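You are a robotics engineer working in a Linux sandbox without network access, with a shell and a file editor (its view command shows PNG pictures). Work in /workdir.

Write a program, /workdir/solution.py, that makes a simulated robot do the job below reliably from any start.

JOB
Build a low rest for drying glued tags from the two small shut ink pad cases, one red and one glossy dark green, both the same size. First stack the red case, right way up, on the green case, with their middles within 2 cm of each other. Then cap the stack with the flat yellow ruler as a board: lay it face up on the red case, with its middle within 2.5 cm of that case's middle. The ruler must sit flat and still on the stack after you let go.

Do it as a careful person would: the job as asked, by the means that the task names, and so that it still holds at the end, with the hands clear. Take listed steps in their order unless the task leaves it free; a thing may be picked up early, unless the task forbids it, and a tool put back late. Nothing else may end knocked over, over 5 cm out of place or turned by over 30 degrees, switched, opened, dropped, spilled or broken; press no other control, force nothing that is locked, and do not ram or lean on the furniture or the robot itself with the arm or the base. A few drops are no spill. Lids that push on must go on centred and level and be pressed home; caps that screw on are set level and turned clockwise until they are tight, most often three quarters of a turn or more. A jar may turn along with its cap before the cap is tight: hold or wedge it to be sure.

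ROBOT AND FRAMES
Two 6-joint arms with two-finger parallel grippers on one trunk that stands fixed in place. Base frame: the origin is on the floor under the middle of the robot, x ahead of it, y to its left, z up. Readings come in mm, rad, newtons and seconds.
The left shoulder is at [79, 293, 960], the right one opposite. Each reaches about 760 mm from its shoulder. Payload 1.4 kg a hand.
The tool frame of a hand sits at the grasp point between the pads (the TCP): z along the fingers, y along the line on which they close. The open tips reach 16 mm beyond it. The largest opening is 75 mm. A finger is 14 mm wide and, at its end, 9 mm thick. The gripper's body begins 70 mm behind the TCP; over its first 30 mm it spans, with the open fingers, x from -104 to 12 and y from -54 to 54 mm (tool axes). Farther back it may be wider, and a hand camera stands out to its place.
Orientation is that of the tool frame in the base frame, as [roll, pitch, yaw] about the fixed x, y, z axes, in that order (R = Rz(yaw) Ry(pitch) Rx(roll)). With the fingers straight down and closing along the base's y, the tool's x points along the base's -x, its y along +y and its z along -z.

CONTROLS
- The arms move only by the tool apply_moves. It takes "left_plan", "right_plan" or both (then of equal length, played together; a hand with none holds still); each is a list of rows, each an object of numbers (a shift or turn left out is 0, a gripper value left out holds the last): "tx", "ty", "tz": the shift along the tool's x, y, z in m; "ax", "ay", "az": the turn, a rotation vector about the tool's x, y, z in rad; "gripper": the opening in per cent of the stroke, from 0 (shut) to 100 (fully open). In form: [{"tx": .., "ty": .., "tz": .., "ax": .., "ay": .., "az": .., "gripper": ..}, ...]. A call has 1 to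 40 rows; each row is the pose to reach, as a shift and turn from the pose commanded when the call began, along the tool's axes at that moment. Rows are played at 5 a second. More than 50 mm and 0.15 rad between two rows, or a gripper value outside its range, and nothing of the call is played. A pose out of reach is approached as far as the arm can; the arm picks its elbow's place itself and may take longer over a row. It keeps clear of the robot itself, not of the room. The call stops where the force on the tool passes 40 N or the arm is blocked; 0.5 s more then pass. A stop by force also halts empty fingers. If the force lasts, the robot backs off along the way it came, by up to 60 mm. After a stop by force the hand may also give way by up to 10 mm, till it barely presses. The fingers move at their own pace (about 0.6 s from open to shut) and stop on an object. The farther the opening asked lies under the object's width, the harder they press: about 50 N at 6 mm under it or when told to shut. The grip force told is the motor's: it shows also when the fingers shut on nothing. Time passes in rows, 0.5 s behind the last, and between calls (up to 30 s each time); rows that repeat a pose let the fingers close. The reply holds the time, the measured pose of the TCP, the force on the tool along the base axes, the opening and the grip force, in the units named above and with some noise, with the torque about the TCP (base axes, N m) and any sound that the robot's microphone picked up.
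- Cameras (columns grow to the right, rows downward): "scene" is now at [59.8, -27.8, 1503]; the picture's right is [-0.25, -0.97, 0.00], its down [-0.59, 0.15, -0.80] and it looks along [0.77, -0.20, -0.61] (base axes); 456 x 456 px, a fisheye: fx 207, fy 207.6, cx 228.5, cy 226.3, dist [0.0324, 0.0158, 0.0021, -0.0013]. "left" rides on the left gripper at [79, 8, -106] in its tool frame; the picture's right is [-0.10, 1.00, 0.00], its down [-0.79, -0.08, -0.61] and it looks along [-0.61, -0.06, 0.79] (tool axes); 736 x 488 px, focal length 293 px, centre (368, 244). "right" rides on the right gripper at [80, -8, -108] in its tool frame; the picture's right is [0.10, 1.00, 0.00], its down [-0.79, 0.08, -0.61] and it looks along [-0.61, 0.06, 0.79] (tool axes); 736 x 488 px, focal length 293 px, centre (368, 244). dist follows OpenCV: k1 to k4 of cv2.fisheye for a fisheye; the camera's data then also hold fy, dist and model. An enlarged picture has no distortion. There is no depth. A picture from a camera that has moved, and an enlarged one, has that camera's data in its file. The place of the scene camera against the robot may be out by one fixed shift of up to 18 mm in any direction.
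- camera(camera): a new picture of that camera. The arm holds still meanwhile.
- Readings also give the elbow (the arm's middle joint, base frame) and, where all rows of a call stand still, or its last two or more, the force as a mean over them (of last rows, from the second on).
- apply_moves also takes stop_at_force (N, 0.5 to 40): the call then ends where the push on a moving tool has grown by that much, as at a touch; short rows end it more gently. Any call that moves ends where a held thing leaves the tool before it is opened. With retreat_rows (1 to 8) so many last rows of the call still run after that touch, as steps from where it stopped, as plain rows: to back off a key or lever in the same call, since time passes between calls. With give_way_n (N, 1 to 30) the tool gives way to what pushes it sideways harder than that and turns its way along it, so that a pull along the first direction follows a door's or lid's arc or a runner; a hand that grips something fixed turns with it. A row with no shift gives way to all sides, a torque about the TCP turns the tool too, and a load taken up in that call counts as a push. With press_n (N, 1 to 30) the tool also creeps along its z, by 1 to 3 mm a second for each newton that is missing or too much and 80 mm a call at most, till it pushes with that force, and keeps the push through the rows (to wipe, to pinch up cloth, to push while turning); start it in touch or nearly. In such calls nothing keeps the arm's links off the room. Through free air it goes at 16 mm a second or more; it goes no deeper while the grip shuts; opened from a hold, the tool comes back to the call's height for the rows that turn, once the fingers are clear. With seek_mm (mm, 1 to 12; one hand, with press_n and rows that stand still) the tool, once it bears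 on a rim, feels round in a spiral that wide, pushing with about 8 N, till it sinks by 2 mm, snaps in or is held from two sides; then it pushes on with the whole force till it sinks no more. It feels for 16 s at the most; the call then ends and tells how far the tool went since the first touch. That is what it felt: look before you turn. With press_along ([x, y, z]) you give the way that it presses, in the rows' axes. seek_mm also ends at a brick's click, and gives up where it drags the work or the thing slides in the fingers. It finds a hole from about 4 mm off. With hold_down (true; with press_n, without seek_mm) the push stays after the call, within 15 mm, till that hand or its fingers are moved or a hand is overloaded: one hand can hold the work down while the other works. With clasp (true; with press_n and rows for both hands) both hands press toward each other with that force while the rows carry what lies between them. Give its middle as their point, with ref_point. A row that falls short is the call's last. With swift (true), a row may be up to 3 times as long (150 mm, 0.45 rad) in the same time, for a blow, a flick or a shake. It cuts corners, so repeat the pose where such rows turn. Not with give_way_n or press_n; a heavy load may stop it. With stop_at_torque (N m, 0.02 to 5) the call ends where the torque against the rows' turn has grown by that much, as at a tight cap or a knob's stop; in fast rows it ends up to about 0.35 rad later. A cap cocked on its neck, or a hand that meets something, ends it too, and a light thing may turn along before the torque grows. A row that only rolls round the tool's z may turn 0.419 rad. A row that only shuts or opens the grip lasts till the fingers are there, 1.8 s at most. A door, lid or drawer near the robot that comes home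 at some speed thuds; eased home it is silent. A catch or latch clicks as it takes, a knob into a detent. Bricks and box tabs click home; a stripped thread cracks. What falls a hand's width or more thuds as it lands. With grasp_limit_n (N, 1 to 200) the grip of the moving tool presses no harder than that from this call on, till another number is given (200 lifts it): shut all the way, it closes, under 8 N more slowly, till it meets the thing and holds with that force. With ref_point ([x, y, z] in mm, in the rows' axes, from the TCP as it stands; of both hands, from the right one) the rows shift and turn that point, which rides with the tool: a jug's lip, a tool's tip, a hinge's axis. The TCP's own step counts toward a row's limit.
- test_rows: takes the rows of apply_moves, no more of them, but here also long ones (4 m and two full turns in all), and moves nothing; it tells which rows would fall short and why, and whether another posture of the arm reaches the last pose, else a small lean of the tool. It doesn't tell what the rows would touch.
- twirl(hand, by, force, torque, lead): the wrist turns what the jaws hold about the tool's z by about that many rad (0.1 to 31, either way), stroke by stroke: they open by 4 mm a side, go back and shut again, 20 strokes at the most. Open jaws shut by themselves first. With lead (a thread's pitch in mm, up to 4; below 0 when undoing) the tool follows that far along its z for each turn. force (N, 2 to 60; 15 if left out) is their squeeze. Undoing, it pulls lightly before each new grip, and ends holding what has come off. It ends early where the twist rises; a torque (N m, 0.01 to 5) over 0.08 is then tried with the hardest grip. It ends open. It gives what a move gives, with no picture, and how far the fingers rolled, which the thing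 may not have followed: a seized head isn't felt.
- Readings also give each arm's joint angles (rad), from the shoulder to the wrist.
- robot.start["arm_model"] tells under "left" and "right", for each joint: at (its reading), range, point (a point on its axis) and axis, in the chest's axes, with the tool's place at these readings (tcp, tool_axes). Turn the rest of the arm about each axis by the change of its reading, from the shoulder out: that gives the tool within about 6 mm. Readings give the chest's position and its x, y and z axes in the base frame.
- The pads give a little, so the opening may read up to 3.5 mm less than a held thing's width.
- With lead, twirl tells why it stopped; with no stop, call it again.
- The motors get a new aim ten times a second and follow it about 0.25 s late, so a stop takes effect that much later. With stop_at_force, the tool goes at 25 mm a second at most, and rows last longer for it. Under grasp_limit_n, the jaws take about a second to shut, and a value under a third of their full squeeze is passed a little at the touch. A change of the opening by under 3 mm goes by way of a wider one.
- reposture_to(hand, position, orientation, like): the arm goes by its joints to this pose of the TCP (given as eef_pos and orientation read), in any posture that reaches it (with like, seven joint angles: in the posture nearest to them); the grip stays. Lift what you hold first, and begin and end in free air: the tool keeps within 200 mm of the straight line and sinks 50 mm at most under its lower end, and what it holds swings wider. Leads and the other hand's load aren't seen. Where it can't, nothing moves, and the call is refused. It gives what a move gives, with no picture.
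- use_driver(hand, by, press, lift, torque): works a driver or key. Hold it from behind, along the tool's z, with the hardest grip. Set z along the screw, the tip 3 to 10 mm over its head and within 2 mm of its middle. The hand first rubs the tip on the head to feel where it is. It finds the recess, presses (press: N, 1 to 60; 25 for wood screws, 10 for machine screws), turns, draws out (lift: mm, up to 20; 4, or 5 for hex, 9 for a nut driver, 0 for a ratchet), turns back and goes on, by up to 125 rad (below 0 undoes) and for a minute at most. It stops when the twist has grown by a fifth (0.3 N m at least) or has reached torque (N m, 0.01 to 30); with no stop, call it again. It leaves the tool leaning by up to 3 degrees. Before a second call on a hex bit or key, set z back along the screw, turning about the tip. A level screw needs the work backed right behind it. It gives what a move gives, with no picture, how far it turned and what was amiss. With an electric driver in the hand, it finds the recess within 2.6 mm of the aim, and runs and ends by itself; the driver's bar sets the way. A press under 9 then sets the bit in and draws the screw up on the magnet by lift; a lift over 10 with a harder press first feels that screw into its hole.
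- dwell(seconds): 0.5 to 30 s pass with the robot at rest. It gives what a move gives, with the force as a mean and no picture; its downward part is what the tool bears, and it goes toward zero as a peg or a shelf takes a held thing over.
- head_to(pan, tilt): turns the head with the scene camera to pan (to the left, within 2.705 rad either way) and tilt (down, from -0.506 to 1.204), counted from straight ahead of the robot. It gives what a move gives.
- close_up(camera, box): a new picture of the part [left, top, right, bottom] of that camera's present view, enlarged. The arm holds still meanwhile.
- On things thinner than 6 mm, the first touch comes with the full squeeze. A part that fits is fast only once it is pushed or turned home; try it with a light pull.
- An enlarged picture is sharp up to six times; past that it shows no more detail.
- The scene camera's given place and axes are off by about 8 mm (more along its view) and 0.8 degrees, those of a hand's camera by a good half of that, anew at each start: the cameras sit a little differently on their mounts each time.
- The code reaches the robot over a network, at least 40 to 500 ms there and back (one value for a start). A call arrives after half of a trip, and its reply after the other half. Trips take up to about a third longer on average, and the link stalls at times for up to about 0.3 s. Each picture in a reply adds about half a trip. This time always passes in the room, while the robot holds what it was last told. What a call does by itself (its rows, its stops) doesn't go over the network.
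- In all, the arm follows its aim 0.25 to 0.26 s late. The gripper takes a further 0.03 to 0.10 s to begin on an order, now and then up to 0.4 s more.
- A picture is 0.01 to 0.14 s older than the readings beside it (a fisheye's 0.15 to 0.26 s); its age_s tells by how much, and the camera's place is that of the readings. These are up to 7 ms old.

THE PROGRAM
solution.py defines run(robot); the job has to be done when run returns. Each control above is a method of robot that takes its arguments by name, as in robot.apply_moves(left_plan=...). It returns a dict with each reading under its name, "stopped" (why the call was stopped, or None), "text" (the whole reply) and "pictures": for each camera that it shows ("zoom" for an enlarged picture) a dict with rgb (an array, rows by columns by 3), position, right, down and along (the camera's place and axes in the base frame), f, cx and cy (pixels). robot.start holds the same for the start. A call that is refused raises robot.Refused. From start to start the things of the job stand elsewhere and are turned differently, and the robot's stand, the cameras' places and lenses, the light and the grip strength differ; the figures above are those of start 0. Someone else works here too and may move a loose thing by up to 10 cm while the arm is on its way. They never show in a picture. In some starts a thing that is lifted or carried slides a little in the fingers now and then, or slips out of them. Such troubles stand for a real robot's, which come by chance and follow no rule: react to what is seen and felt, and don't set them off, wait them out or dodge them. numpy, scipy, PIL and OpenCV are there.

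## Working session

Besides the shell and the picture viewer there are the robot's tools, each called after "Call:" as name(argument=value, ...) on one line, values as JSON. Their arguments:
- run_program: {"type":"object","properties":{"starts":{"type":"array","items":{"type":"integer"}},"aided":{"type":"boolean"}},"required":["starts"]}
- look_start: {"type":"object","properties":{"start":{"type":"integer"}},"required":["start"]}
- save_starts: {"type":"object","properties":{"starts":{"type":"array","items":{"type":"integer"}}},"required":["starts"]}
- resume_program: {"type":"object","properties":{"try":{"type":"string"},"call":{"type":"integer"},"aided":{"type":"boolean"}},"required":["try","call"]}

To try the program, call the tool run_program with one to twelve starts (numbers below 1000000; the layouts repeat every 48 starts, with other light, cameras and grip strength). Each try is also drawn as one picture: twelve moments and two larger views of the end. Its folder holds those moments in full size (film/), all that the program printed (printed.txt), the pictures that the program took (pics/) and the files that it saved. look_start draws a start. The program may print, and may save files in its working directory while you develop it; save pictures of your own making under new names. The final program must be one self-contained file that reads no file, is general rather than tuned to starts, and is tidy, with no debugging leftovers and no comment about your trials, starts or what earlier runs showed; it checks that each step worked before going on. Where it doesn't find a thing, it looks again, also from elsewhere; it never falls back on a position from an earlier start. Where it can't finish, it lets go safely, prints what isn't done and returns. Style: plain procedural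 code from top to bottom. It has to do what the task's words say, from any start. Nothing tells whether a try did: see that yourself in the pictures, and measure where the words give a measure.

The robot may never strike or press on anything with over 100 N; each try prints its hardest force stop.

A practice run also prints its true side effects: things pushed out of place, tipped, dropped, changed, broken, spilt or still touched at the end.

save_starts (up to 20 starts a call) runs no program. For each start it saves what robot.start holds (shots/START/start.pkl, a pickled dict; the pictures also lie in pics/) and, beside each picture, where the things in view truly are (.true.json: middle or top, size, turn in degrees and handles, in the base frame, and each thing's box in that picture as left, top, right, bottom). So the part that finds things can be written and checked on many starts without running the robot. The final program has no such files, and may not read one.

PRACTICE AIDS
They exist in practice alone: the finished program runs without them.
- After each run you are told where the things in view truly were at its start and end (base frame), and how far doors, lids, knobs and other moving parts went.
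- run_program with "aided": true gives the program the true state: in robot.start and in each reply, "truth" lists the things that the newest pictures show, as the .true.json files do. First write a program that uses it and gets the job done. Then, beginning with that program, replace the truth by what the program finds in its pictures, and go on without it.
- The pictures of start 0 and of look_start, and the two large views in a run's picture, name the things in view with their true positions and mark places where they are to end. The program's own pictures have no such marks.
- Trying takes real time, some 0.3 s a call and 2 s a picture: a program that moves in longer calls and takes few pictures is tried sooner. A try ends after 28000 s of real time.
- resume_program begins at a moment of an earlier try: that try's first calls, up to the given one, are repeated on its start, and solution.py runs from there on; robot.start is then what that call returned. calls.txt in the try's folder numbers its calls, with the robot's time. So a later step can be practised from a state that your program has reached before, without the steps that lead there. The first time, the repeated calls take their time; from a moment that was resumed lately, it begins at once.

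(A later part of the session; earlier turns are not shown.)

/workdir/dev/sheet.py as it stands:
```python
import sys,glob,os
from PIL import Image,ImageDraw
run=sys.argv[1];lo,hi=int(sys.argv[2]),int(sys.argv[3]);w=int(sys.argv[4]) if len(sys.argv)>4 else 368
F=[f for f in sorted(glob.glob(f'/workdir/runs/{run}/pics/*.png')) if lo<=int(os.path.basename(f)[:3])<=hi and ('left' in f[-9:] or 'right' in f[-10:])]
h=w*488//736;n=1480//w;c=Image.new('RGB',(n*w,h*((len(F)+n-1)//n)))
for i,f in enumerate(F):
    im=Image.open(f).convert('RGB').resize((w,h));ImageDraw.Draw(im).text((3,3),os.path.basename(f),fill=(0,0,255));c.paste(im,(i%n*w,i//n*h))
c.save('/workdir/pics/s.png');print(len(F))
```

Call:
run_program(starts=[577,581,585,589,593,597,601,605,609,612,617,622], aided=false)

```text
start 577: the program ran to its end; ended at 159 s after 107 calls; force stops 0; side effects: none; picture: runs/040_start577/film.png
truly, at the start (base frame, mm): ink pad middle [441.0, -57.0, 768.0], turned -96.0 degrees; ink pad middle [580.0, -112.0, 768.0], turned 173.0 degrees; ruler middle [503.0, 141.0, 761.0], turned -54.0 degrees; red ink pad lid middle [439.0, -56.0, 778.0], turned to -0.0 degrees (shut 0.0, open 150.0); card scrap middle [445.0, 325.0, 760.0], turned -31.0 degrees; green ink pad lid middle [580.0, -110.0, 778.0], turned to -0.0 degrees (shut 0.0, open 150.0); black card strip middle [564.0, 246.0, 760.0]; patterned paper strip middle [637.0, 210.0, 761.0]; gift tag middle [336.0, 435.0, 760.0], turned 53.0 degrees; corner rounder lever middle [552.0, 474.0, 809.0], turned to -0.0 degrees (shut 0.0, open 16.0); white chenille tie middle [663.0, 348.0, 763.0]; journal card middle [421.0, 506.0, 760.0], turned -49.0 degrees; corner rounder middle [541.0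, 463.0, 783.0], turned -45.0 degrees; white chenille tie middle [690.0, 358.0, 777.0]; finished flipbook cover middle [703.0, 358.0, 772.0], turned to -0.0 degrees (shut 0.0, open 160.0); finished flipbook middle [713.0, 352.0, 768.0], turned -45.0 degrees
truly, at the end (base frame, mm): ink pad middle [580.0, -111.0, 788.0], turned -137.0 degrees; ink pad middle [580.0, -112.0, 768.0], turned 173.0 degrees; ruler middle [579.0, -111.0, 801.0], turned -43.0 degrees; gift tag middle [226.0, 552.0, 760.0], turned 57.0 degrees; journal card middle [283.0, 636.0, 760.0], turned -52.0 degrees; gift tag middle [276.0, 488.0, 760.0], turned 40.0 degrees; journal card middle [357.0, 576.0, 760.0], turned -40.0 degrees; gift tag middle [336.0, 435.0, 760.0], turned 53.0 degrees; journal card middle [421.0, 506.0, 760.0], turned -49.0 degrees; rubber stamp middle [449.0, 647.0, 773.0], turned -50.0 degrees; pencil middle [368.0, 792.0, 764.0], turned 43.0 degrees; pencil middle [400.0, 774.0, 764.0], turned 47.0 degrees; rubber stamp middle [502.0, 594.0, 773.0], turned -41.0 degrees; corner rounder lever middle [552.0, 474.0, 809.0], turned to -0.0 degrees (shut 0.0, open 16.0); corner rounder middle [541.0, 463.0, 783.0], turned -45.0 degrees; card scrap middle [445.0, 325.0, 760.0], turned -31.0 degrees
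truly, parts that move: red ink pad lid turns from 0 (shut) to 150 (open) degrees: -0 at the start, -0 to -0 on the way, -0 at the end; green ink pad lid turns from 0 (shut) to 150 (open) degrees: -0 at the start, -0 to -0 on the way, -0 at the end; corner rounder lever turns from 0 (shut) to 16 (open) degrees: -0 at the start, -0 to -0 on the way, -0 at the end; finished flipbook cover turns from 0 (shut) to 160 (open) degrees: -0 at the start, -0 to -0 on the way, -0 at the end; punch pliers handle turns from 0 (shut) to 19 (open) degrees: -0 at the start, -0 to -0 on the way, -0 at the end; corner rounder punch slides from 0 (shut) to 7 (open) mm: -0 at the start, -0 to -0 on the way, -0 at the end; finished flipbook flap turns from -8 (shut) to 150 (open) degrees: -0 at the start, -0 to -0 on the way, -0 at the end; closure flap turns from 0 (shut) to 178 (open) degrees: 163 at the start, 163 to 163 on the way, 163 at the end
The red case lies on the green one, and the ruler on top.

start 581: the program ran to its end; ended at 155 s after 118 calls; force stops 0; side effects: none; picture: runs/040_start581/film.png
truly, at the start (base frame, mm): ink pad middle [594.0, 48.0, 768.0], turned -174.0 degrees; ink pad middle [553.0, -127.0, 768.0], turned 108.0 degrees; ruler middle [458.0, 102.0, 761.0], turned 61.0 degrees; card scrap middle [410.0, 361.0, 760.0], turned -31.0 degrees; green ink pad lid middle [555.0, -126.0, 778.0], turned to -0.0 degrees (shut 0.0, open 150.0); black card strip middle [529.0, 282.0, 760.0]; red ink pad lid middle [594.0, 50.0, 778.0], turned to -0.0 degrees (shut 0.0, open 150.0); patterned paper strip middle [601.0, 245.0, 761.0]; gift tag middle [300.0, 470.0, 760.0], turned 53.0 degrees
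truly, at the end (base frame, mm): ink pad middle [556.0, -125.0, 788.0], turned -172.0 degrees; ink pad middle [553.0, -127.0, 768.0], turned 108.0 degrees; ruler middle [555.0, -126.0, 801.0], turned 58.0 degrees; gift tag middle [240.0, 523.0, 760.0], turned 40.0 degrees; gift tag middle [191.0, 587.0, 760.0], turned 57.0 degrees; journal card middle [321.0, 612.0, 760.0], turned -40.0 degrees; gift tag middle [300.0, 470.0, 760.0], turned 53.0 degrees; journal card middle [247.0, 672.0, 760.0], turned -52.0 degrees; journal card middle [385.0, 541.0, 760.0], turned -49.0 degrees; rubber stamp middle [413.0, 683.0, 773.0], turned -50.0 degrees; rubber stamp middle [466.0, 630.0, 773.0], turned -41.0 degrees; corner rounder lever middle [516.0, 510.0, 809.0], turned to -0.0 degrees (shut 0.0, open 16.0); card scrap middle [410.0, 361.0, 760.0], turned -31.0 degrees; corner rounder middle [505.0, 499.0, 783.0], turned -45.0 degrees; pencil middle [364.0, 810.0, 764.0], turned 47.0 degrees; pencil middle [332.0, 827.0, 764.0], turned 43.0 degrees
truly, parts that move: green ink pad lid turns from 0 (shut) to 150 (open) degrees: -0 at the start, -0 to -0 on the way, -0 at the end; red ink pad lid turns from 0 (shut) to 150 (open) degrees: -0 at the start, -0 to 0.1 on the way, -0 at the end; corner rounder lever turns from 0 (shut) to 16 (open) degrees: -0 at the start, -0 to -0 on the way, -0 at the end; embosser lever turns from 0 (shut) to 28 (open) degrees: -0 at the start, -0 to -0 on the way, -0 at the end; punch pliers handle turns from 0 (shut) to 19 (open) degrees: -0 at the start, -0 to -0 on the way, -0 at the end
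The red case lies on the green one, and the ruler on top.

start 585: the program ran to its end; ended at 167 s after 114 calls; force stops 0; side effects: none; picture: runs/040_start585/film.png
truly, at the start (base frame, mm): ink pad middle [467.0, 11.0, 768.0], turned -134.0 degrees; ink pad middle [693.0, -87.0, 768.0], turned 18.0 degrees; ruler middle [563.0, 167.0, 761.0], turned -60.0 degrees; red ink pad lid middle [465.0, 13.0, 778.0], turned to -0.0 degrees (shut 0.0, open 150.0); card scrap middle [481.0, 361.0, 760.0], turned -31.0 degrees; black card strip middle [599.0, 282.0, 760.0]; patterned paper strip middle [672.0, 245.0, 761.0]; gift tag middle [371.0, 470.0, 760.0], turned 53.0 degrees; green ink pad lid middle [694.0, -89.0, 778.0], turned to -0.0 degrees (shut 0.0, open 150.0); journal card middle [456.0, 541.0, 760.0], turned -49.0 degrees; corner rounder lever middle [587.0, 510.0, 809.0], turned to -0.0 degrees (shut 0.0, open 16.0)
truly, at the end (base frame, mm): ink pad middle [698.0, -86.0, 788.0], turned -157.0 degrees; ink pad middle [693.0, -87.0, 768.0], turned 18.0 degrees; ruler middle [701.0, -89.0, 801.0], turned -31.0 degrees; gift tag middle [261.0, 587.0, 760.0], turned 57.0 degrees; gift tag middle [311.0, 523.0, 760.0], turned 40.0 degrees; journal card middle [318.0, 672.0, 760.0], turned -52.0 degrees; journal card middle [392.0, 612.0, 760.0], turned -40.0 degrees; gift tag middle [371.0, 470.0, 760.0], turned 53.0 degrees; journal card middle [456.0, 541.0, 760.0], turned -49.0 degrees; rubber stamp middle [484.0, 683.0, 773.0], turned -50.0 degrees; rubber stamp middle [537.0, 630.0, 773.0], turned -41.0 degrees; pencil middle [403.0, 827.0, 764.0], turned 43.0 degrees; pencil middle [435.0, 810.0, 764.0], turned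 47.0 degrees; corner rounder lever middle [587.0, 510.0, 809.0], turned to -0.0 degrees (shut 0.0, open 16.0); card scrap middle [481.0, 361.0, 760.0], turned -31.0 degrees; corner rounder middle [576.0, 499.0, 783.0], turned -45.0 degrees
truly, parts that move: red ink pad lid turns from 0 (shut) to 150 (open) degrees: -0 at the start, -0 to -0 on the way, -0 at the end; green ink pad lid turns from 0 (shut) to 150 (open) degrees: -0 at the start, -0 to -0 on the way, -0 at the end; corner rounder lever turns from 0 (shut) to 16 (open) degrees: -0 at the start, -0 to -0 on the way, -0 at the end; corner rounder punch slides from 0 (shut) to 7 (open) mm: -0 at the start, -0 to -0 on the way, -0 at the end; punch pliers handle turns from 0 (shut) to 19 (open) degrees: -0 at the start, -0 to -0 on the way, -0 at the end; finished flipbook cover turns from 0 (shut) to 160 (open) degrees: -0 at the start, -0 to -0 on the way, -0 at the end; white flipbook page turns from 0 (shut) to 125 (open) degrees: -0 at the start, -0 to -0 on the way, -0 at the end; finished flipbook flap turns from -8 (shut) to 150 (open) degrees: -0 at the start, -0 to -0 on the way, -0 at the end
The red case lies on the green one, and the ruler on top.

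start 589: the program ran to its end; ended at 234 s after 181 calls; force stops 0; side effects: none; picture: runs/040_start589/film.png
truly, at the start (base frame, mm): ink pad middle [457.0, 16.0, 768.0], turned -48.0 degrees; ink pad middle [689.0, -168.0, 768.0], turned 16.0 degrees; ruler middle [549.0, -54.0, 761.0], turned -149.0 degrees; red ink pad lid middle [455.0, 14.0, 778.0], turned to -0.0 degrees (shut 0.0, open 150.0); card scrap middle [410.0, 290.0, 760.0], turned -31.0 degrees; black card strip middle [529.0, 211.0, 760.0]; patterned paper strip middle [601.0, 174.0, 761.0]; gift tag middle [301.0, 400.0, 760.0], turned 53.0 degrees; green ink pad lid middle [689.0, -170.0, 778.0], turned to -0.0 degrees (shut 0.0, open 150.0); white chenille tie middle [628.0, 312.0, 763.0]; gift tag middle [240.0, 453.0, 760.0], turned 40.0 degrees; corner rounder lever middle [517.0, 439.0, 809.0], turned to -0.0 degrees (shut 0.0, open 16.0); journal card middle [385.0, 470.0, 760.0], turned -49.0 degrees; corner rounder middle [506.0, 428.0, 783.0], turned -45.0 degrees; white chenille tie middle [654.0, 322.0, 777.0]; finished flipbook cover middle [668.0, 323.0, 772.0], turned to -0.0 degrees (shut 0.0, open 160.0)
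truly, at the end (base frame, mm): ink pad middle [692.0, -168.0, 788.0], turned 7.0 degrees; ink pad middle [689.0, -168.0, 768.0], turned 16.0 degrees; ruler middle [697.0, -168.0, 801.0], turned -138.0 degrees; journal card middle [247.0, 601.0, 760.0], turned -52.0 degrees; gift tag middle [191.0, 516.0, 760.0], turned 57.0 degrees; journal card middle [322.0, 541.0, 760.0], turned -40.0 degrees; gift tag middle [240.0, 453.0, 760.0], turned 40.0 degrees; gift tag middle [301.0, 400.0, 760.0], turned 53.0 degrees; rubber stamp middle [414.0, 612.0, 773.0], turned -50.0 degrees; journal card middle [385.0, 470.0, 760.0], turned -49.0 degrees; pencil middle [332.0, 757.0, 764.0], turned 43.0 degrees; rubber stamp middle [467.0, 559.0, 773.0], turned -41.0 degrees; pencil middle [364.0, 739.0, 764.0], turned 47.0 degrees; corner rounder lever middle [517.0, 439.0, 809.0], turned to -0.0 degrees (shut 0.0, open 16.0); corner rounder middle [506.0, 428.0, 783.0], turned -45.0 degrees; card scrap middle [410.0, 290.0, 760.0], turned -31.0 degrees
truly, parts that move: red ink pad lid turns from 0 (shut) to 150 (open) degrees: -0 at the start, -0 to -0 on the way, -0 at the end; green ink pad lid turns from 0 (shut) to 150 (open) degrees: -0 at the start, -0 to -0 on the way, -0 at the end; corner rounder lever turns from 0 (shut) to 16 (open) degrees: -0 at the start, -0 to -0 on the way, -0 at the end; finished flipbook cover turns from 0 (shut) to 160 (open) degrees: -0 at the start, -0 to -0 on the way, -0 at the end; embosser lever turns from 0 (shut) to 28 (open) degrees: -0 at the start, -0 to -0 on the way, -0 at the end; pink envelope flap turns from 0 (shut) to 175 (open) degrees: 15 at the start, 15 to 15 on the way, 15 at the end; punch pliers handle turns from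 0 (shut) to 19 (open) degrees: -0 at the start, -0 to -0 on the way, -0 at the end; corner rounder punch slides from 0 (shut) to 7 (open) mm: -0 at the start, -0 to -0 on the way, -0 at the end
Lost hold of the red case.
Lost hold of the ruler.
The red case lies on the green one, and the ruler on top.

start 593: the program ran to its end; ended at 145 s after 113 calls; force stops 0; side effects: none; picture: runs/040_start593/film.png
truly, at the start (base frame, mm): ink pad middle [496.0, 1.0, 768.0], turned 81.0 degrees; ink pad middle [602.0, -66.0, 768.0], turned 67.0 degrees; ruler middle [532.0, 137.0, 761.0], turned 131.0 degrees; red ink pad lid middle [498.0, 0.0, 778.0], turned to -0.0 degrees (shut 0.0, open 150.0); green ink pad lid middle [604.0, -67.0, 778.0], turned to -0.0 degrees (shut 0.0, open 150.0); card scrap middle [481.0, 361.0, 760.0], turned -31.0 degrees; black card strip middle [599.0, 282.0, 760.0]; gift tag middle [371.0, 470.0, 760.0], turned 53.0 degrees
truly, at the end (base frame, mm): ink pad middle [608.0, -65.0, 788.0], turned 42.0 degrees; ink pad middle [602.0, -66.0, 768.0], turned 67.0 degrees; ruler middle [608.0, -63.0, 801.0], turned 138.0 degrees; gift tag middle [262.0, 587.0, 760.0], turned 57.0 degrees; gift tag middle [311.0, 523.0, 760.0], turned 40.0 degrees; journal card middle [318.0, 672.0, 760.0], turned -52.0 degrees; journal card middle [392.0, 612.0, 760.0], turned -40.0 degrees; gift tag middle [371.0, 470.0, 760.0], turned 53.0 degrees; journal card middle [456.0, 541.0, 760.0], turned -49.0 degrees; rubber stamp middle [484.0, 682.0, 773.0], turned -50.0 degrees; pencil middle [403.0, 827.0, 764.0], turned 43.0 degrees; pencil middle [435.0, 810.0, 764.0], turned 47.0 degrees; rubber stamp middle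 [537.0, 629.0, 773.0], turned -41.0 degrees; card scrap middle [481.0, 361.0, 760.0], turned -31.0 degrees; corner rounder lever middle [587.0, 510.0, 809.0], turned to -0.0 degrees (shut 0.0, open 16.0); corner rounder middle [576.0, 499.0, 783.0], turned -45.0 degrees
truly, parts that move: red ink pad lid turns from 0 (shut) to 150 (open) degrees: -0 at the start, -0 to -0 on the way, -0 at the end; green ink pad lid turns from 0 (shut) to 150 (open) degrees: -0 at the start, -0 to -0 on the way, -0 at the end; corner rounder lever turns from 0 (shut) to 16 (open) degrees: -0 at the start, -0 to -0 on the way, -0 at the end; punch pliers handle turns from 0 (shut) to 19 (open) degrees: -0 at the start, -0 to -0 on the way, -0 at the end; corner rounder punch slides from 0 (shut) to 7 (open) mm: -0 at the start, -0 to -0 on the way, -0 at the end; finished flipbook cover turns from 0 (shut) to 160 (open) degrees: -0 at the start, -0 to -0 on the way, -0 at the end; finished flipbook flap turns from -8 (shut) to 150 (open) degrees: -0 at the start, -0 to -0 on the way, -0 at the end; closure flap turns from 0 (shut) to 178 (open) degrees: 163 at the start, 163 to 163 on the way, 163 at the end
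The red case lies on the green one, and the ruler on top.

start 597: the program ran to its end; ended at 270 s after 167 calls; force stops 0; side effects: none; picture: runs/040_start597/film.png
truly, at the start (base frame, mm): ink pad middle [611.0, 57.0, 768.0], turned -67.0 degrees; ink pad middle [709.0, -120.0, 768.0], turned 155.0 degrees; ruler middle [499.0, 153.0, 761.0], turned -139.0 degrees; card scrap middle [445.0, 396.0, 760.0], turned -31.0 degrees; red ink pad lid middle [609.0, 56.0, 778.0], turned to -0.0 degrees (shut 0.0, open 150.0)
truly, at the end (base frame, mm): ink pad middle [713.0, -119.0, 788.0], turned 16.0 degrees; ink pad middle [709.0, -118.0, 768.0], turned 155.0 degrees; ruler middle [712.0, -120.0, 801.0], turned -159.0 degrees; gift tag middle [276.0, 559.0, 760.0], turned 40.0 degrees; gift tag middle [226.0, 622.0, 760.0], turned 57.0 degrees; gift tag middle [336.0, 506.0, 760.0], turned 53.0 degrees; journal card middle [357.0, 647.0, 760.0], turned -40.0 degrees; journal card middle [283.0, 707.0, 760.0], turned -52.0 degrees; journal card middle [421.0, 576.0, 760.0], turned -49.0 degrees; rubber stamp middle [449.0, 718.0, 773.0], turned -50.0 degrees; rubber stamp middle [502.0, 665.0, 773.0], turned -41.0 degrees; card scrap middle [445.0, 396.0, 760.0], turned -31.0 degrees; corner rounder lever middle [552.0, 545.0, 809.0], turned to -0.0 degrees (shut 0.0, open 16.0); corner rounder middle [541.0, 534.0, 783.0], turned -45.0 degrees; pencil middle [368.0, 863.0, 764.0], turned 43.0 degrees
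truly, parts that move: red ink pad lid turns from 0 (shut) to 150 (open) degrees: -0 at the start, -0 to -0 on the way, -0 at the end; corner rounder lever turns from 0 (shut) to 16 (open) degrees: -0 at the start, -0 to -0 on the way, -0 at the end; green ink pad lid turns from 0 (shut) to 150 (open) degrees: -0 at the start, -0 to -0 on the way, -0 at the end; punch pliers handle turns from 0 (shut) to 19 (open) degrees: -0 at the start, -0 to -0 on the way, -0 at the end; finished flipbook cover turns from 0 (shut) to 160 (open) degrees: -0 at the start, -0 to -0 on the way, -0 at the end; finished flipbook flap turns from -8 (shut) to 150 (open) degrees: -0 at the start, -0 to -0 on the way, -0 at the end; closure flap turns from 0 (shut) to 178 (open) degrees: 163 at the start, 163 to 163 on the way, 163 at the end; corner rounder punch slides from 0 (shut) to 7 (open) mm: -0 at the start, -0 to -0 on the way, -0 at the end
The red case lies on the green one, and the ruler on top.

start 601: the program ran to its end; ended at 285 s after 176 calls; force stops 0; side effects: none; picture: runs/040_start601/film.png
truly, at the start (base frame, mm): ink pad middle [479.0, -49.0, 768.0], turned 24.0 degrees; ink pad middle [721.0, -111.0, 768.0], turned -53.0 degrees; ruler middle [512.0, 117.0, 761.0], turned -21.0 degrees; red ink pad lid middle [480.0, -51.0, 778.0], turned to -0.0 degrees (shut 0.0, open 150.0); card scrap middle [445.0, 325.0, 760.0], turned -31.0 degrees; black card strip middle [564.0, 246.0, 760.0]; patterned paper strip middle [637.0, 210.0, 761.0]; gift tag middle [336.0, 435.0, 760.0], turned 53.0 degrees; green ink pad lid middle [719.0, -112.0, 778.0], turned to -0.0 degrees (shut 0.0, open 150.0); corner rounder lever middle [552.0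, 474.0, 809.0], turned to -0.0 degrees (shut 0.0, open 16.0); white chenille tie middle [663.0, 348.0, 763.0]; journal card middle [421.0, 506.0, 760.0], turned -49.0 degrees; corner rounder middle [541.0, 463.0, 783.0], turned -45.0 degrees; white chenille tie middle [690.0, 358.0, 777.0]; finished flipbook cover middle [703.0, 358.0, 772.0], turned to -0.0 degrees (shut 0.0, open 160.0); finished flipbook middle [713.0, 352.0, 768.0], turned -45.0 degrees
truly, at the end (base frame, mm): ink pad middle [722.0, -110.0, 788.0], turned 22.0 degrees; ink pad middle [720.0, -111.0, 768.0], turned -53.0 degrees; ruler middle [721.0, -110.0, 801.0], turned 12.0 degrees; gift tag middle [226.0, 552.0, 760.0], turned 57.0 degrees; journal card middle [283.0, 636.0, 760.0], turned -52.0 degrees; gift tag middle [276.0, 488.0, 760.0], turned 40.0 degrees; journal card middle [357.0, 576.0, 760.0], turned -40.0 degrees; gift tag middle [336.0, 435.0, 760.0], turned 53.0 degrees; journal card middle [421.0, 506.0, 760.0], turned -49.0 degrees; rubber stamp middle [449.0, 647.0, 773.0], turned -50.0 degrees; pencil middle [368.0, 792.0, 764.0], turned 43.0 degrees; pencil middle [400.0, 774.0, 764.0], turned 47.0 degrees; rubber stamp middle [502.0, 594.0, 773.0], turned -41.0 degrees; corner rounder lever middle [552.0, 474.0, 809.0], turned to -0.0 degrees (shut 0.0, open 16.0); corner rounder middle [541.0, 463.0, 783.0], turned -45.0 degrees; card scrap middle [445.0, 325.0, 760.0], turned -31.0 degrees
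truly, parts that move: red ink pad lid turns from 0 (shut) to 150 (open) degrees: -0 at the start, -0 to -0 on the way, -0 at the end; green ink pad lid turns from 0 (shut) to 150 (open) degrees: -0 at the start, -0 to -0 on the way, -0 at the end; corner rounder lever turns from 0 (shut) to 16 (open) degrees: -0 at the start, -0 to -0 on the way, -0 at the end; finished flipbook cover turns from 0 (shut) to 160 (open) degrees: -0 at the start, -0 to -0 on the way, -0 at the end; punch pliers handle turns from 0 (shut) to 19 (open) degrees: -0 at the start, -0 to -0 on the way, -0 at the end; finished flipbook flap turns from -8 (shut) to 150 (open) degrees: -0 at the start, -0 to -0 on the way, -0 at the end; white flipbook page turns from 0 (shut) to 125 (open) degrees: -0 at the start, -0 to -0 on the way, -0 at the end
The red case lies on the green one, and the ruler on top.

start 605: the program ran to its end; ended at 232 s after 86 calls; force stops 0; side effects: none; picture: runs/040_start605/film.png
truly, at the start (base frame, mm): ink pad middle [657.0, 47.0, 768.0], turned 166.0 degrees; ink pad middle [641.0, -163.0, 768.0], turned -150.0 degrees; ruler middle [503.0, 88.0, 761.0], turned -115.0 degrees; gift tag middle [311.0, 523.0, 760.0], turned 40.0 degrees; gift tag middle [371.0, 470.0, 760.0], turned 53.0 degrees; gift tag middle [262.0, 587.0, 760.0], turned 57.0 degrees; journal card middle [392.0, 612.0, 760.0], turned -40.0 degrees; journal card middle [456.0, 541.0, 760.0], turned -49.0 degrees; journal card middle [318.0, 672.0, 760.0], turned -52.0 degrees; rubber stamp middle [484.0, 682.0, 773.0], turned -50.0 degrees; card scrap middle [481.0, 361.0, 760.0], turned -31.0 degrees; rubber stamp middle [537.0, 629.0, 773.0], turned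 -41.0 degrees; corner rounder lever middle [587.0, 510.0, 809.0], turned to -0.0 degrees (shut 0.0, open 16.0); corner rounder punch middle [594.0, 516.0, 791.0], slid to -0.0 (shut 0.0, open 7.0); corner rounder middle [576.0, 499.0, 783.0], turned -45.0 degrees; pencil middle [435.0, 810.0, 764.0], turned 47.0 degrees
truly, at the end (base frame, mm): ink pad middle [715.0, 1.0, 768.0], turned 168.0 degrees; ink pad middle [641.0, -163.0, 768.0], turned -150.0 degrees; ruler middle [503.0, 88.0, 761.0], turned -115.0 degrees; gift tag middle [262.0, 587.0, 760.0], turned 57.0 degrees; gift tag middle [311.0, 523.0, 760.0], turned 40.0 degrees; journal card middle [318.0, 672.0, 760.0], turned -52.0 degrees; gift tag middle [371.0, 470.0, 760.0], turned 53.0 degrees; journal card middle [392.0, 612.0, 760.0], turned -40.0 degrees; journal card middle [456.0, 541.0, 760.0], turned -49.0 degrees; rubber stamp middle [484.0, 682.0, 773.0], turned -50.0 degrees; rubber stamp middle [537.0, 629.0, 773.0], turned -41.0 degrees; card scrap middle [481.0, 361.0, 760.0], turned -31.0 degrees; pencil middle [435.0, 810.0, 764.0], turned 47.0 degrees; corner rounder lever middle [587.0, 510.0, 809.0], turned to -0.0 degrees (shut 0.0, open 16.0); corner rounder middle [576.0, 499.0, 783.0], turned -45.0 degrees
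truly, parts that move: corner rounder lever turns from 0 (shut) to 16 (open) degrees: -0 at the start, -0 to -0 on the way, -0 at the end; corner rounder punch slides from 0 (shut) to 7 (open) mm: -0 at the start, -0 to -0 on the way, -0 at the end; green ink pad lid turns from 0 (shut) to 150 (open) degrees: -0 at the start, -0 to -0 on the way, -0 at the end; red ink pad lid turns from 0 (shut) to 150 (open) degrees: -0 at the start, -0 to -0 on the way, -0 at the end; punch pliers handle turns from 0 (shut) to 19 (open) degrees: -0 at the start, -0 to -0 on the way, -0 at the end; finished flipbook cover turns from 0 (shut) to 160 (open) degrees: -0 at the start, -0 to -0 on the way, -0 at the end; finished flipbook flap turns from -8 (shut) to 150 (open) degrees: -0 at the start, -0 to -0 on the way, -0 at the end; closure flap turns from 0 (shut) to 178 (open) degrees: 163 at the start, 163 to 163 on the way, 163 at the end
The cases are not stacked and the ruler is not in place: could not lay the red case on the green case.

start 609: the program ran to its end; ended at 171 s after 131 calls; force stops 0; side effects: none; picture: runs/040_start609/film.png
truly, at the start (base frame, mm): ink pad middle [492.0, -161.0, 768.0], turned 96.0 degrees; ink pad middle [604.0, -89.0, 768.0], turned 127.0 degrees; ruler middle [414.0, 163.0, 761.0], turned 136.0 degrees; red ink pad lid middle [494.0, -161.0, 778.0], turned to -0.0 degrees (shut 0.0, open 150.0); card scrap middle [375.0, 325.0, 760.0], turned -31.0 degrees; black card strip middle [493.0, 246.0, 760.0]; patterned paper strip middle [566.0, 210.0, 761.0]; green ink pad lid middle [605.0, -88.0, 778.0], turned to -0.0 degrees (shut 0.0, open 150.0); gift tag middle [265.0, 435.0, 760.0], turned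 53.0 degrees; white chenille tie middle [593.0, 348.0, 763.0]; corner rounder lever middle [481.0, 474.0, 809.0], turned to -0.0 degrees (shut 0.0, open 16.0); white chenille tie middle [619.0, 358.0, 777.0]; corner rounder middle [470.0, 463.0, 783.0], turned -45.0 degrees; finished flipbook cover middle [633.0, 358.0, 772.0], turned to -0.0 degrees (shut 0.0, open 160.0); journal card middle [350.0, 506.0, 760.0], turned -49.0 degrees; finished flipbook middle [642.0, 352.0, 768.0], turned -45.0 degrees
truly, at the end (base frame, mm): ink pad middle [607.0, -88.0, 788.0], turned 28.0 degrees; ink pad middle [604.0, -89.0, 768.0], turned 127.0 degrees; ruler middle [610.0, -90.0, 801.0], turned 137.0 degrees; journal card middle [286.0, 576.0, 760.0], turned -40.0 degrees; journal card middle [212.0, 636.0, 760.0], turned -52.0 degrees; gift tag middle [205.0, 488.0, 760.0], turned 40.0 degrees; gift tag middle [156.0, 552.0, 760.0], turned 57.0 degrees; rubber stamp middle [378.0, 647.0, 773.0], turned -50.0 degrees; journal card middle [350.0, 506.0, 760.0], turned -49.0 degrees; gift tag middle [265.0, 435.0, 760.0], turned 53.0 degrees; rubber stamp middle [431.0, 594.0, 773.0], turned -41.0 degrees; corner rounder lever middle [481.0, 474.0, 809.0], turned to -0.0 degrees (shut 0.0, open 16.0); pencil middle [329.0, 774.0, 764.0], turned 47.0 degrees; pencil middle [297.0, 792.0, 764.0], turned 43.0 degrees; corner rounder middle [470.0, 463.0, 783.0], turned -45.0 degrees; card scrap middle [375.0, 325.0, 760.0], turned -31.0 degrees
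truly, parts that move: red ink pad lid turns from 0 (shut) to 150 (open) degrees: -0 at the start, -0 to -0 on the way, -0 at the end; green ink pad lid turns from 0 (shut) to 150 (open) degrees: -0 at the start, -0 to -0 on the way, -0 at the end; corner rounder lever turns from 0 (shut) to 16 (open) degrees: -0 at the start, -0 to -0 on the way, -0 at the end; finished flipbook cover turns from 0 (shut) to 160 (open) degrees: -0 at the start, -0 to -0 on the way, -0 at the end; embosser lever turns from 0 (shut) to 28 (open) degrees: -0 at the start, -0 to -0 on the way, -0 at the end; upper embosser die slides from 0 (shut) to 8 (open) mm: -0 at the start, -0 to -0 on the way, -0 at the end; punch pliers handle turns from 0 (shut) to 19 (open) degrees: -0 at the start, -0 to -0 on the way, -0 at the end; white flipbook page turns from 0 (shut) to 125 (open) degrees: -0 at the start, -0 to -0 on the way, -0 at the end
The red case lies on the green one, and the ruler on top.

start 612: the program ran to its end; ended at 446 s after 316 calls; force stops 0; side effects: none; picture: runs/040_start612/film.png
truly, at the start (base frame, mm): ink pad middle [634.0, -11.0, 768.0], turned -86.0 degrees; ink pad middle [726.0, -69.0, 768.0], turned 73.0 degrees; ruler middle [413.0, 141.0, 761.0], turned 89.0 degrees; black card strip middle [529.0, 282.0, 760.0]; card scrap middle [410.0, 361.0, 760.0], turned -31.0 degrees; patterned paper strip middle [601.0, 245.0, 761.0]; red ink pad lid middle [632.0, -11.0, 778.0], turned to -0.0 degrees (shut 0.0, open 150.0); gift tag middle [301.0, 470.0, 760.0], turned 53.0 degrees; white chenille tie middle [628.0, 383.0, 763.0]; green ink pad lid middle [728.0, -69.0, 778.0], turned to -0.0 degrees (shut 0.0, open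 150.0); corner rounder lever middle [517.0, 510.0, 809.0], turned to -0.0 degrees (shut 0.0, open 16.0); white chenille tie middle [654.0, 393.0, 777.0]; corner rounder middle [506.0, 499.0, 783.0], turned -45.0 degrees; finished flipbook cover middle [668.0, 394.0, 772.0], turned to -0.0 degrees (shut 0.0, open 160.0); journal card middle [385.0, 541.0, 760.0], turned -49.0 degrees; finished flipbook middle [677.0, 387.0, 768.0], turned -45.0 degrees
truly, at the end (base frame, mm): ink pad middle [732.0, -68.0, 788.0], turned -162.0 degrees; ink pad middle [726.0, -69.0, 768.0], turned 73.0 degrees; ruler middle [743.0, -70.0, 801.0], turned 18.0 degrees; gift tag middle [240.0, 523.0, 760.0], turned 40.0 degrees; gift tag middle [191.0, 587.0, 760.0], turned 57.0 degrees; journal card middle [322.0, 612.0, 760.0], turned -40.0 degrees; journal card middle [247.0, 672.0, 760.0], turned -52.0 degrees; gift tag middle [301.0, 470.0, 760.0], turned 53.0 degrees; journal card middle [385.0, 541.0, 760.0], turned -49.0 degrees; rubber stamp middle [414.0, 682.0, 773.0], turned -50.0 degrees; rubber stamp middle [467.0, 629.0, 773.0], turned -41.0 degrees; corner rounder lever middle [517.0, 510.0, 809.0], turned to -0.0 degrees (shut 0.0, open 16.0); card scrap middle [410.0, 361.0, 760.0], turned -31.0 degrees; pencil middle [364.0, 810.0, 764.0], turned 47.0 degrees; corner rounder middle [506.0, 499.0, 783.0], turned -45.0 degrees; pencil middle [332.0, 827.0, 764.0], turned 43.0 degrees
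truly, parts that move: red ink pad lid turns from 0 (shut) to 150 (open) degrees: -0 at the start, -0 to -0 on the way, -0 at the end; green ink pad lid turns from 0 (shut) to 150 (open) degrees: -0 at the start, -0 to -0 on the way, -0 at the end; corner rounder lever turns from 0 (shut) to 16 (open) degrees: -0 at the start, -0 to -0 on the way, -0 at the end; finished flipbook cover turns from 0 (shut) to 160 (open) degrees: -0 at the start, -0 to -0 on the way, -0 at the end; punch pliers handle turns from 0 (shut) to 19 (open) degrees: -0 at the start, -0 to -0 on the way, -0 at the end; closure flap turns from 0 (shut) to 178 (open) degrees: 163 at the start, 163 to 163 on the way, 163 at the end; finished flipbook flap turns from -8 (shut) to 150 (open) degrees: -0 at the start, -0 to -0 on the way, -0 at the end; black flipbook cover turns from 0 (shut) to 178 (open) degrees: -0 at the start, -0 to -0 on the way, -0 at the end
Lost hold of the red case.
Lost hold of the red case.
The red case doesn't sit well in the fingers; laying it down for a new grip.
Lost hold of the ruler.
The red case lies on the green one, and the ruler on top.

start 617: the program ran to its end; ended at 258 s after 153 calls; force stops 0; side effects: none; picture: runs/040_start617/film.png
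truly, at the start (base frame, mm): ink pad middle [520.0, -11.0, 768.0], turned 42.0 degrees; ink pad middle [711.0, 4.0, 768.0], turned -45.0 degrees; ruler middle [409.0, 234.0, 761.0], turned -161.0 degrees; card scrap middle [410.0, 431.0, 760.0], turned -31.0 degrees; black card strip middle [529.0, 352.0, 760.0]; red ink pad lid middle [522.0, -13.0, 778.0], turned to -0.0 degrees (shut 0.0, open 150.0); patterned paper strip middle [601.0, 316.0, 761.0]; gift tag middle [300.0, 541.0, 760.0], turned 53.0 degrees; corner rounder lever middle [516.0, 580.0, 809.0], turned to -0.0 degrees (shut 0.0, open 16.0)
truly, at the end (base frame, mm): ink pad middle [714.0, 3.0, 788.0], turned 24.0 degrees; ink pad middle [710.0, 4.0, 768.0], turned -45.0 degrees; ruler middle [708.0, 0.0, 801.0], turned -156.0 degrees; gift tag middle [240.0, 594.0, 760.0], turned 40.0 degrees; gift tag middle [300.0, 541.0, 760.0], turned 53.0 degrees; gift tag middle [191.0, 658.0, 760.0], turned 57.0 degrees; journal card middle [321.0, 682.0, 760.0], turned -40.0 degrees; journal card middle [385.0, 612.0, 760.0], turned -49.0 degrees; journal card middle [247.0, 743.0, 760.0], turned -52.0 degrees; card scrap middle [410.0, 431.0, 760.0], turned -31.0 degrees; rubber stamp middle [413.0, 753.0, 773.0], turned -50.0 degrees; corner rounder lever middle [516.0, 580.0, 809.0], turned to -0.0 degrees (shut 0.0, open 16.0); rubber stamp middle [466.0, 700.0, 773.0], turned -41.0 degrees; corner rounder middle [505.0, 569.0, 783.0], turned -45.0 degrees; pencil middle [364.0, 880.0, 764.0], turned 47.0 degrees; pencil middle [332.0, 898.0, 764.0], turned 43.0 degrees
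truly, parts that move: red ink pad lid turns from 0 (shut) to 150 (open) degrees: -0 at the start, -0 to 0.1 on the way, -0 at the end; corner rounder lever turns from 0 (shut) to 16 (open) degrees: -0 at the start, -0 to -0 on the way, -0 at the end; green ink pad lid turns from 0 (shut) to 150 (open) degrees: -0 at the start, -0 to -0 on the way, -0 at the end; corner rounder punch slides from 0 (shut) to 7 (open) mm: -0 at the start, -0 to -0 on the way, -0 at the end; punch pliers handle turns from 0 (shut) to 19 (open) degrees: -0 at the start, -0 to -0 on the way, -0 at the end
Lost hold of the ruler.
The red case lies on the green one, and the ruler on top.

start 622: the program ran to its end; ended at 150 s after 127 calls; force stops 0; side effects: none; picture: runs/040_start622/film.png
truly, at the start (base frame, mm): ink pad middle [350.0, -408.0, 768.0], turned 28.0 degrees; ink pad middle [496.0, -586.0, 768.0], turned -83.0 degrees; ruler middle [462.0, -98.0, 761.0], turned -68.0 degrees; red ink pad lid middle [351.0, -410.0, 778.0], turned to -0.0 degrees (shut 0.0, open 150.0); green ink pad lid middle [494.0, -586.0, 778.0], turned to -0.0 degrees (shut 0.0, open 150.0); card scrap middle [595.0, 15.0, 760.0], turned -76.0 degrees; black card strip middle [623.0, -125.0, 760.0]; patterned paper strip middle [649.0, -202.0, 761.0]; gift tag middle [595.0, 170.0, 760.0], turned 8.0 degrees
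truly, at the end (base frame, mm): ink pad middle [491.0, -591.0, 788.0], turned 18.0 degrees; ink pad middle [496.0, -586.0, 768.0], turned -83.0 degrees; ruler middle [495.0, -592.0, 801.0], turned -63.0 degrees; red ink pad lid middle [492.0, -593.0, 798.0], turned to -0.0 degrees (shut 0.0, open 150.0); green ink pad lid middle [494.0, -586.0, 778.0], turned to -0.0 degrees (shut 0.0, open 150.0); backing card middle [615.0, -675.0, 760.0], turned -84.0 degrees
truly, parts that move: red ink pad lid turns from 0 (shut) to 150 (open) degrees: -0 at the start, -0 to 0.1 on the way, -0 at the end; green ink pad lid turns from 0 (shut) to 150 (open) degrees: -0 at the start, -0 to -0 on the way, -0 at the end; punch pliers handle turns from 0 (shut) to 19 (open) degrees: -0 at the start, -0 to -0 on the way, -0 at the end; closure flap turns from 0 (shut) to 178 (open) degrees: 163 at the start, 163 to 163 on the way, 163 at the end; black flipbook cover turns from 0 (shut) to 178 (open) degrees: -0 at the start, -0 to -0 on the way, -0 at the end; red envelope flap turns from 0 (shut) to 175 (open) degrees: 7 at the start, 7 to 7 on the way, 7 at the end; corner rounder lever turns from 0 (shut) to 16 (open) degrees: -0 at the start, -0 to -0 on the way, -0 at the end; corner rounder punch slides from 0 (shut) to 7 (open) mm: -0 at the start, -0 to -0 on the way, -0 at the end
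The red case lies on the green one, and the ruler on top.
```

View /workdir/runs/040_start605/film.png

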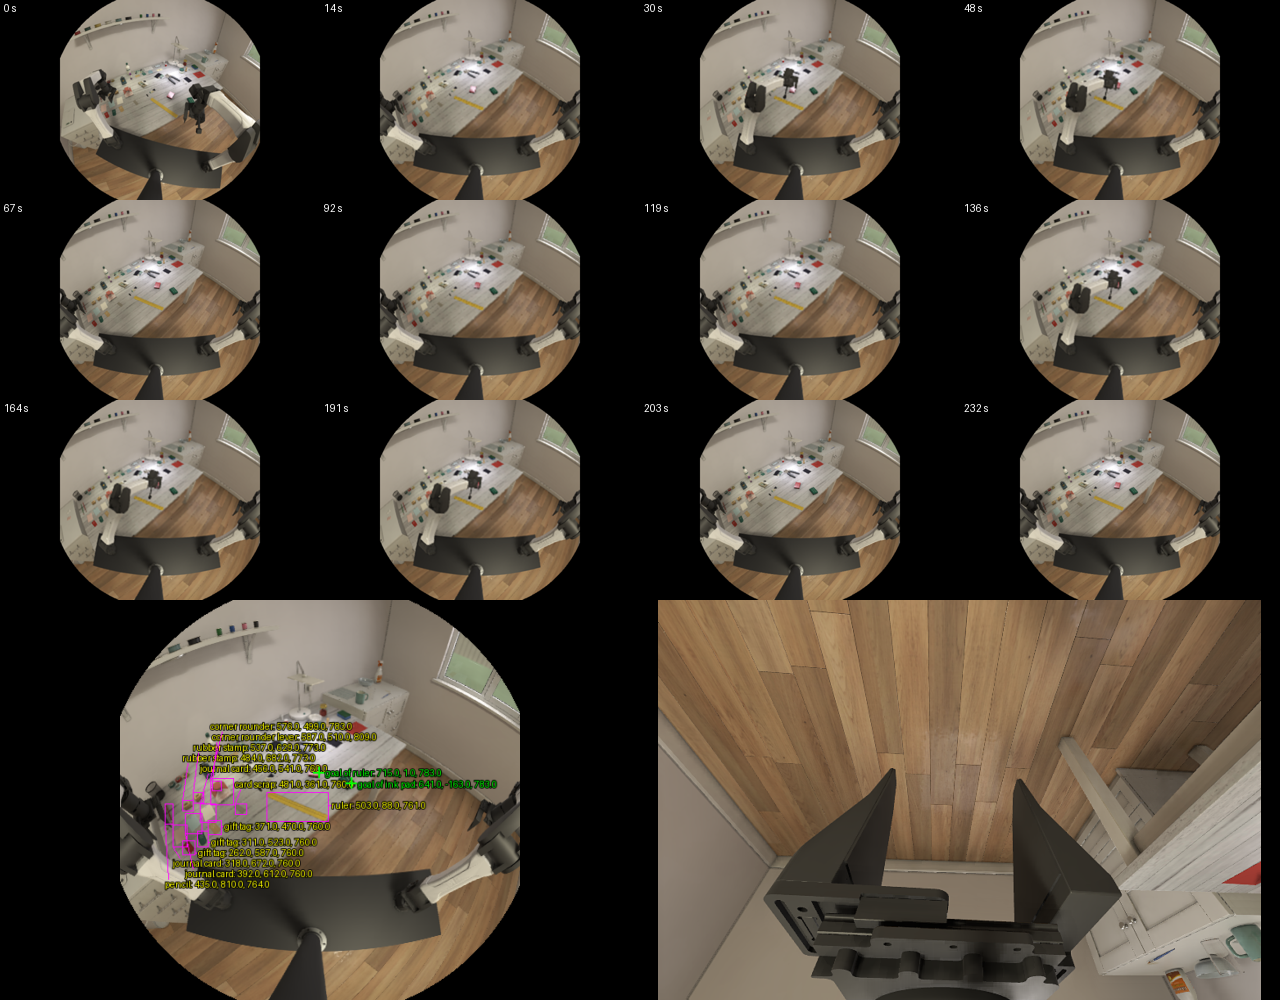

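```bash
cd /workdir; cut -c1-200 runs/040_start605/calls.txt; ls runs/040_start605/pics | grep png | tr '\n' ' '; cat dev/mk.sh; cat dev/dbg.py | head -120
```

```text
1 2.6 s apply_moves
2 6.4 s apply_moves
3 8.0 s head_to
4 8.4 s camera
5 9.0 s close_up
6 9.9 s close_up
7 11.0 s close_up
8 12.5 s close_up
9 13.7 s close_up
10 22.9 s apply_moves
11 23.3 s camera
12 29.6 s apply_moves
13 30.0 s camera
14 35.8 s apply_moves
15 36.3 s camera
16 38.4 s apply_moves
17 39.7 s apply_moves
18 41.4 s apply_moves
19 43.3 s apply_moves
20 47.6 s apply_moves
21 48.1 s camera
22 55.9 s apply_moves
23 56.4 s camera
24 64.7 s apply_moves
25 66.2 s head_to
26 66.6 s camera
27 67.3 s close_up
28 67.9 s close_up
29 69.1 s close_up
30 70.1 s close_up
31 81.3 s apply_moves
32 82.5 s apply_moves
33 82.9 s camera
34 91.6 s apply_moves
35 93.0 s head_to
36 93.5 s camera
37 94.1 s close_up
38 94.8 s close_up
39 96.1 s close_up
40 97.2 s close_up
41 108.8 s apply_moves
42 110.0 s apply_moves
43 110.4 s camera
44 119.2 s apply_moves
45 120.6 s head_to
46 121.1 s camera
47 121.7 s close_up
48 122.4 s close_up
49 123.5 s close_up
50 124.6 s close_up
51 136.1 s apply_moves
52 137.2 s apply_moves
53 137.6 s camera
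54 146.0 s apply_moves
55 147.4 s head_to
56 147.8 s camera
57 148.5 s close_up
58 149.2 s close_up
59 150.4 s close_up
60 151.5 s close_up
61 163.3 s apply_moves
62 164.4 s apply_moves
63 164.9 s camera
64 173.4 s apply_moves
65 174.8 s head_to
66 175.2 s camera
67 175.9 s close_up
68 176.6 s close_up
69 177.9 s close_up
70 179.0 s close_up
71 191.1 s apply_moves
72 192.2 s apply_moves
73 192.7 s camera
74 201.5 s apply_moves
75 202.9 s head_to
76 203.4 s camera
77 204.1 s close_up
78 204.8 s close_up
79 206.0 s close_up
80 207.1 s close_up
81 215.0 s apply_moves
82 215.4 s camera
83 221.0 s apply_moves
84 225.8 s apply_moves
85 226.3 s camera
86 232.1 s apply_moves
000_left.png 000_right.png 000_scene.png 005_scene.png 006_zoom.png 007_zoom.png 008_zoom.png 009_zoom.png 010_zoom.png 014_left.png 017_left.png 020_left.png 028_left.png 031_left.png 035_scene.png 036_zoom.png 037_zoom.png 038_zoom.png 039_zoom.png 043_left.png 047_scene.png 048_zoom.png 049_zoom.png 050_zoom.png 051_zoom.png 055_left.png 059_scene.png 060_zoom.png 061_zoom.png 062_zoom.png 063_zoom.png 067_left.png 071_scene.png 072_zoom.png 073_zoom.png 074_zoom.png 075_zoom.png 079_left.png 083_scene.png 084_zoom.png 085_zoom.png 086_zoom.png 087_zoom.png 091_left.png 095_scene.png 096_zoom.png 097_zoom.png 098_zoom.png 099_zoom.png 102_left.png 105_right.png #!/bin/bash
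cd /workdir/dev; cat p1_geometry.py p2_vision.py p3_motion.py "$@" > ../solution.py

# ---- development harness
import pickle as _pk, time as _time
np.set_printoptions(suppress=True,linewidth=200,precision=1)
_LOG=[];_NOTES=[]
def note(*a): _NOTES.append(f'[{len(_LOG)-1}] '+' '.join(f'{x:.2f}' if isinstance(x,float) else str(x) for x in a))
class _Rec:
    def __init__(s,r): s.r=r;s.start=r.start;s.Refused=r.Refused;_LOG.append(('start',{},r.start))
    def __getattr__(s,n):
        def f(**k):
            r=getattr(s.r,n)(**k);_LOG.append((n,k,r))
            if n=='apply_moves' and r['stopped']: note('STOPPED',r['stopped'])
            if n=='camera' and 'truth' in r and k['camera']!='scene':
                T=r['truth'];T=T['things'] if isinstance(T,dict) else T
                note('   truth',' | '.join(f"{t['name'][:5]} {t['centre']} {t.get('yaw',t.get('now'))} {t.get('tilt','')}" for t in T if t['name'] in('ink pad','ruler') or 'pad lid' in t['name'] and abs(t['now'])>0.5))
            return r
        return f
_SNAP=[]
import copy as _cp
def _state():
    d={k:_cp.deepcopy(v) for k,v in vars(state).items() if k not in('robot','reply','head_picture','wide')}
    d['reply']={k:v for k,v in state.reply.items() if k!='pictures'};return d
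_locate=locate
def locate(view,name,guesses=None):
    bef=_state();old=dict(state.things);t=_time.time();ok=_locate(view,name,guesses);e=state.error[view.camera]
    k=max(i for i,l in enumerate(_LOG) if l[2].get('pictures'))
    mv=''
    if ok and name in old: d=np.linalg.inv(old[name])@state.things[name];mv=f'moved {d[:2,3]} {heading(d)/DEG:.1f}'
    note('look',view.camera,name,ok,(f'{state.things[name][:3,3]} {heading(state.things[name])/DEG:.0f}' if ok else ''),mv,'lean %.0f'%(np.arccos(min(state.things[name][2,2],1))/DEG) if ok and not is_level(state.things[name]) else '','err',e[:-3]/DEG,e[-3:],'%.1fs'%(_time.time()-t))
    _SNAP.append((k,name,ok,camera_pose(view,e),all_poses(view),bef,view.camera,guesses))
    return ok
_check=check_hold
def check_hold(view):
    bef=_state();old=state.held.T;ok=_check(view);d=np.linalg.inv(old)@state.held.T
    k=max(i for i,l in enumerate(_LOG) if l[2].get('pictures'));note('hold',ok,d[:3,3],rotvec_of(d)/DEG,state.held.name,'sunk %.1f'%state.held.sunk)
    _SNAP.append((k,'held',ok,camera_pose(view,state.error[view.camera]),all_poses(view),bef,view.camera,None))
    return ok
_run=run
def run(robot):
    try: _run(_Rec(robot))
    finally:
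        if getattr(robot,'replay',0) is not True: _pk.dump(_LOG,open('log.pkl','wb'))
        _pk.dump(_SNAP,open('snap.pkl','wb'));open('notes.txt','w').write('\n'.join(_NOTES)+'\n')
def describe(p):
    g=p.grip;tilt=np.arctan2(-g[2,0],-g[2,2]);d=np.array([np.cos(heading(g)),np.sin(heading(g))])
    return f'{p.side} cost {p.cost:.1f} tilt {tilt/DEG:.0f} back {-g[:2,3]@d-TIP_REACH*np.sin(tilt):.0f} skew {wrap(heading(g),np.pi)/DEG:.0f} final {p.final} goal {p.goal[:3,3]} {heading(p.goal)/DEG:.0f}'
```

```bash
cd /workdir/dev; cp ../solution.py final_040.py; python sheet.py 040_start605 0 110; ./mk.sh p4_plan.py p5_job.py dbg.py; cat replay.py; grep -n "note(" p5_job.py p4_plan.py
```

```text
14
# replay a run's log offline with the current code: python replay.py RUN [stop_call]
import pickle,sys,glob,os
d=os.path.abspath(glob.glob(f'/workdir/runs/{sys.argv[1]}*')[0]);L=pickle.load(open(d+'/log.pkl','rb'))
class R:
    replay=True;start=L[0][2];Refused=KeyError;i=0
    def __getattr__(s,n):
        def f(**k):
            R.i+=1
            if R.i>=len(L) or L[R.i][0]!=n or (len(sys.argv)>2 and R.i>int(sys.argv[2])): raise SystemExit(f'replay ends at {R.i} {n}')
            return L[R.i][2]
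        return f
os.makedirs('/workdir/runs/rep',exist_ok=True);os.chdir('/workdir/runs/rep')
if os.path.islink('log.pkl'): os.remove('log.pkl')
os.symlink(d+'/log.pkl','log.pkl')
g={};exec(open('/workdir/solution.py').read(),g);g['run'](R())
p5_job.py:9:        note('LOST', state.reply[held.side + "_gripper_width"])
p5_job.py:60:    note('down', borne, there, left, grasp()[:3, :3].T @ left)
p5_job.py:73:    note('width', state.reply[side + "_gripper_width"])
p5_job.py:96:        note('plan', describe(plan))
p5_job.py:113:    if loose: note('NOTE loose', held.sunk)
p5_job.py:121:    note('plan', describe(plan))
p5_job.py:154:    note('down', borne, left)
p5_job.py:195:    note('NOTE handover', plan.cost, plan.give[:3, 3], plan.takes[0][:3, 3])
p5_job.py:263:        note('SURVEY', unseen(), 'gaps', [round(float(gap_between(state.things[a], state.things[b])), 1) for a, b in (('red', 'green'), ('ruler', 'red')) if len(state.things) == 3])
p5_job.py:278:        note('plan', describe(plan))
```

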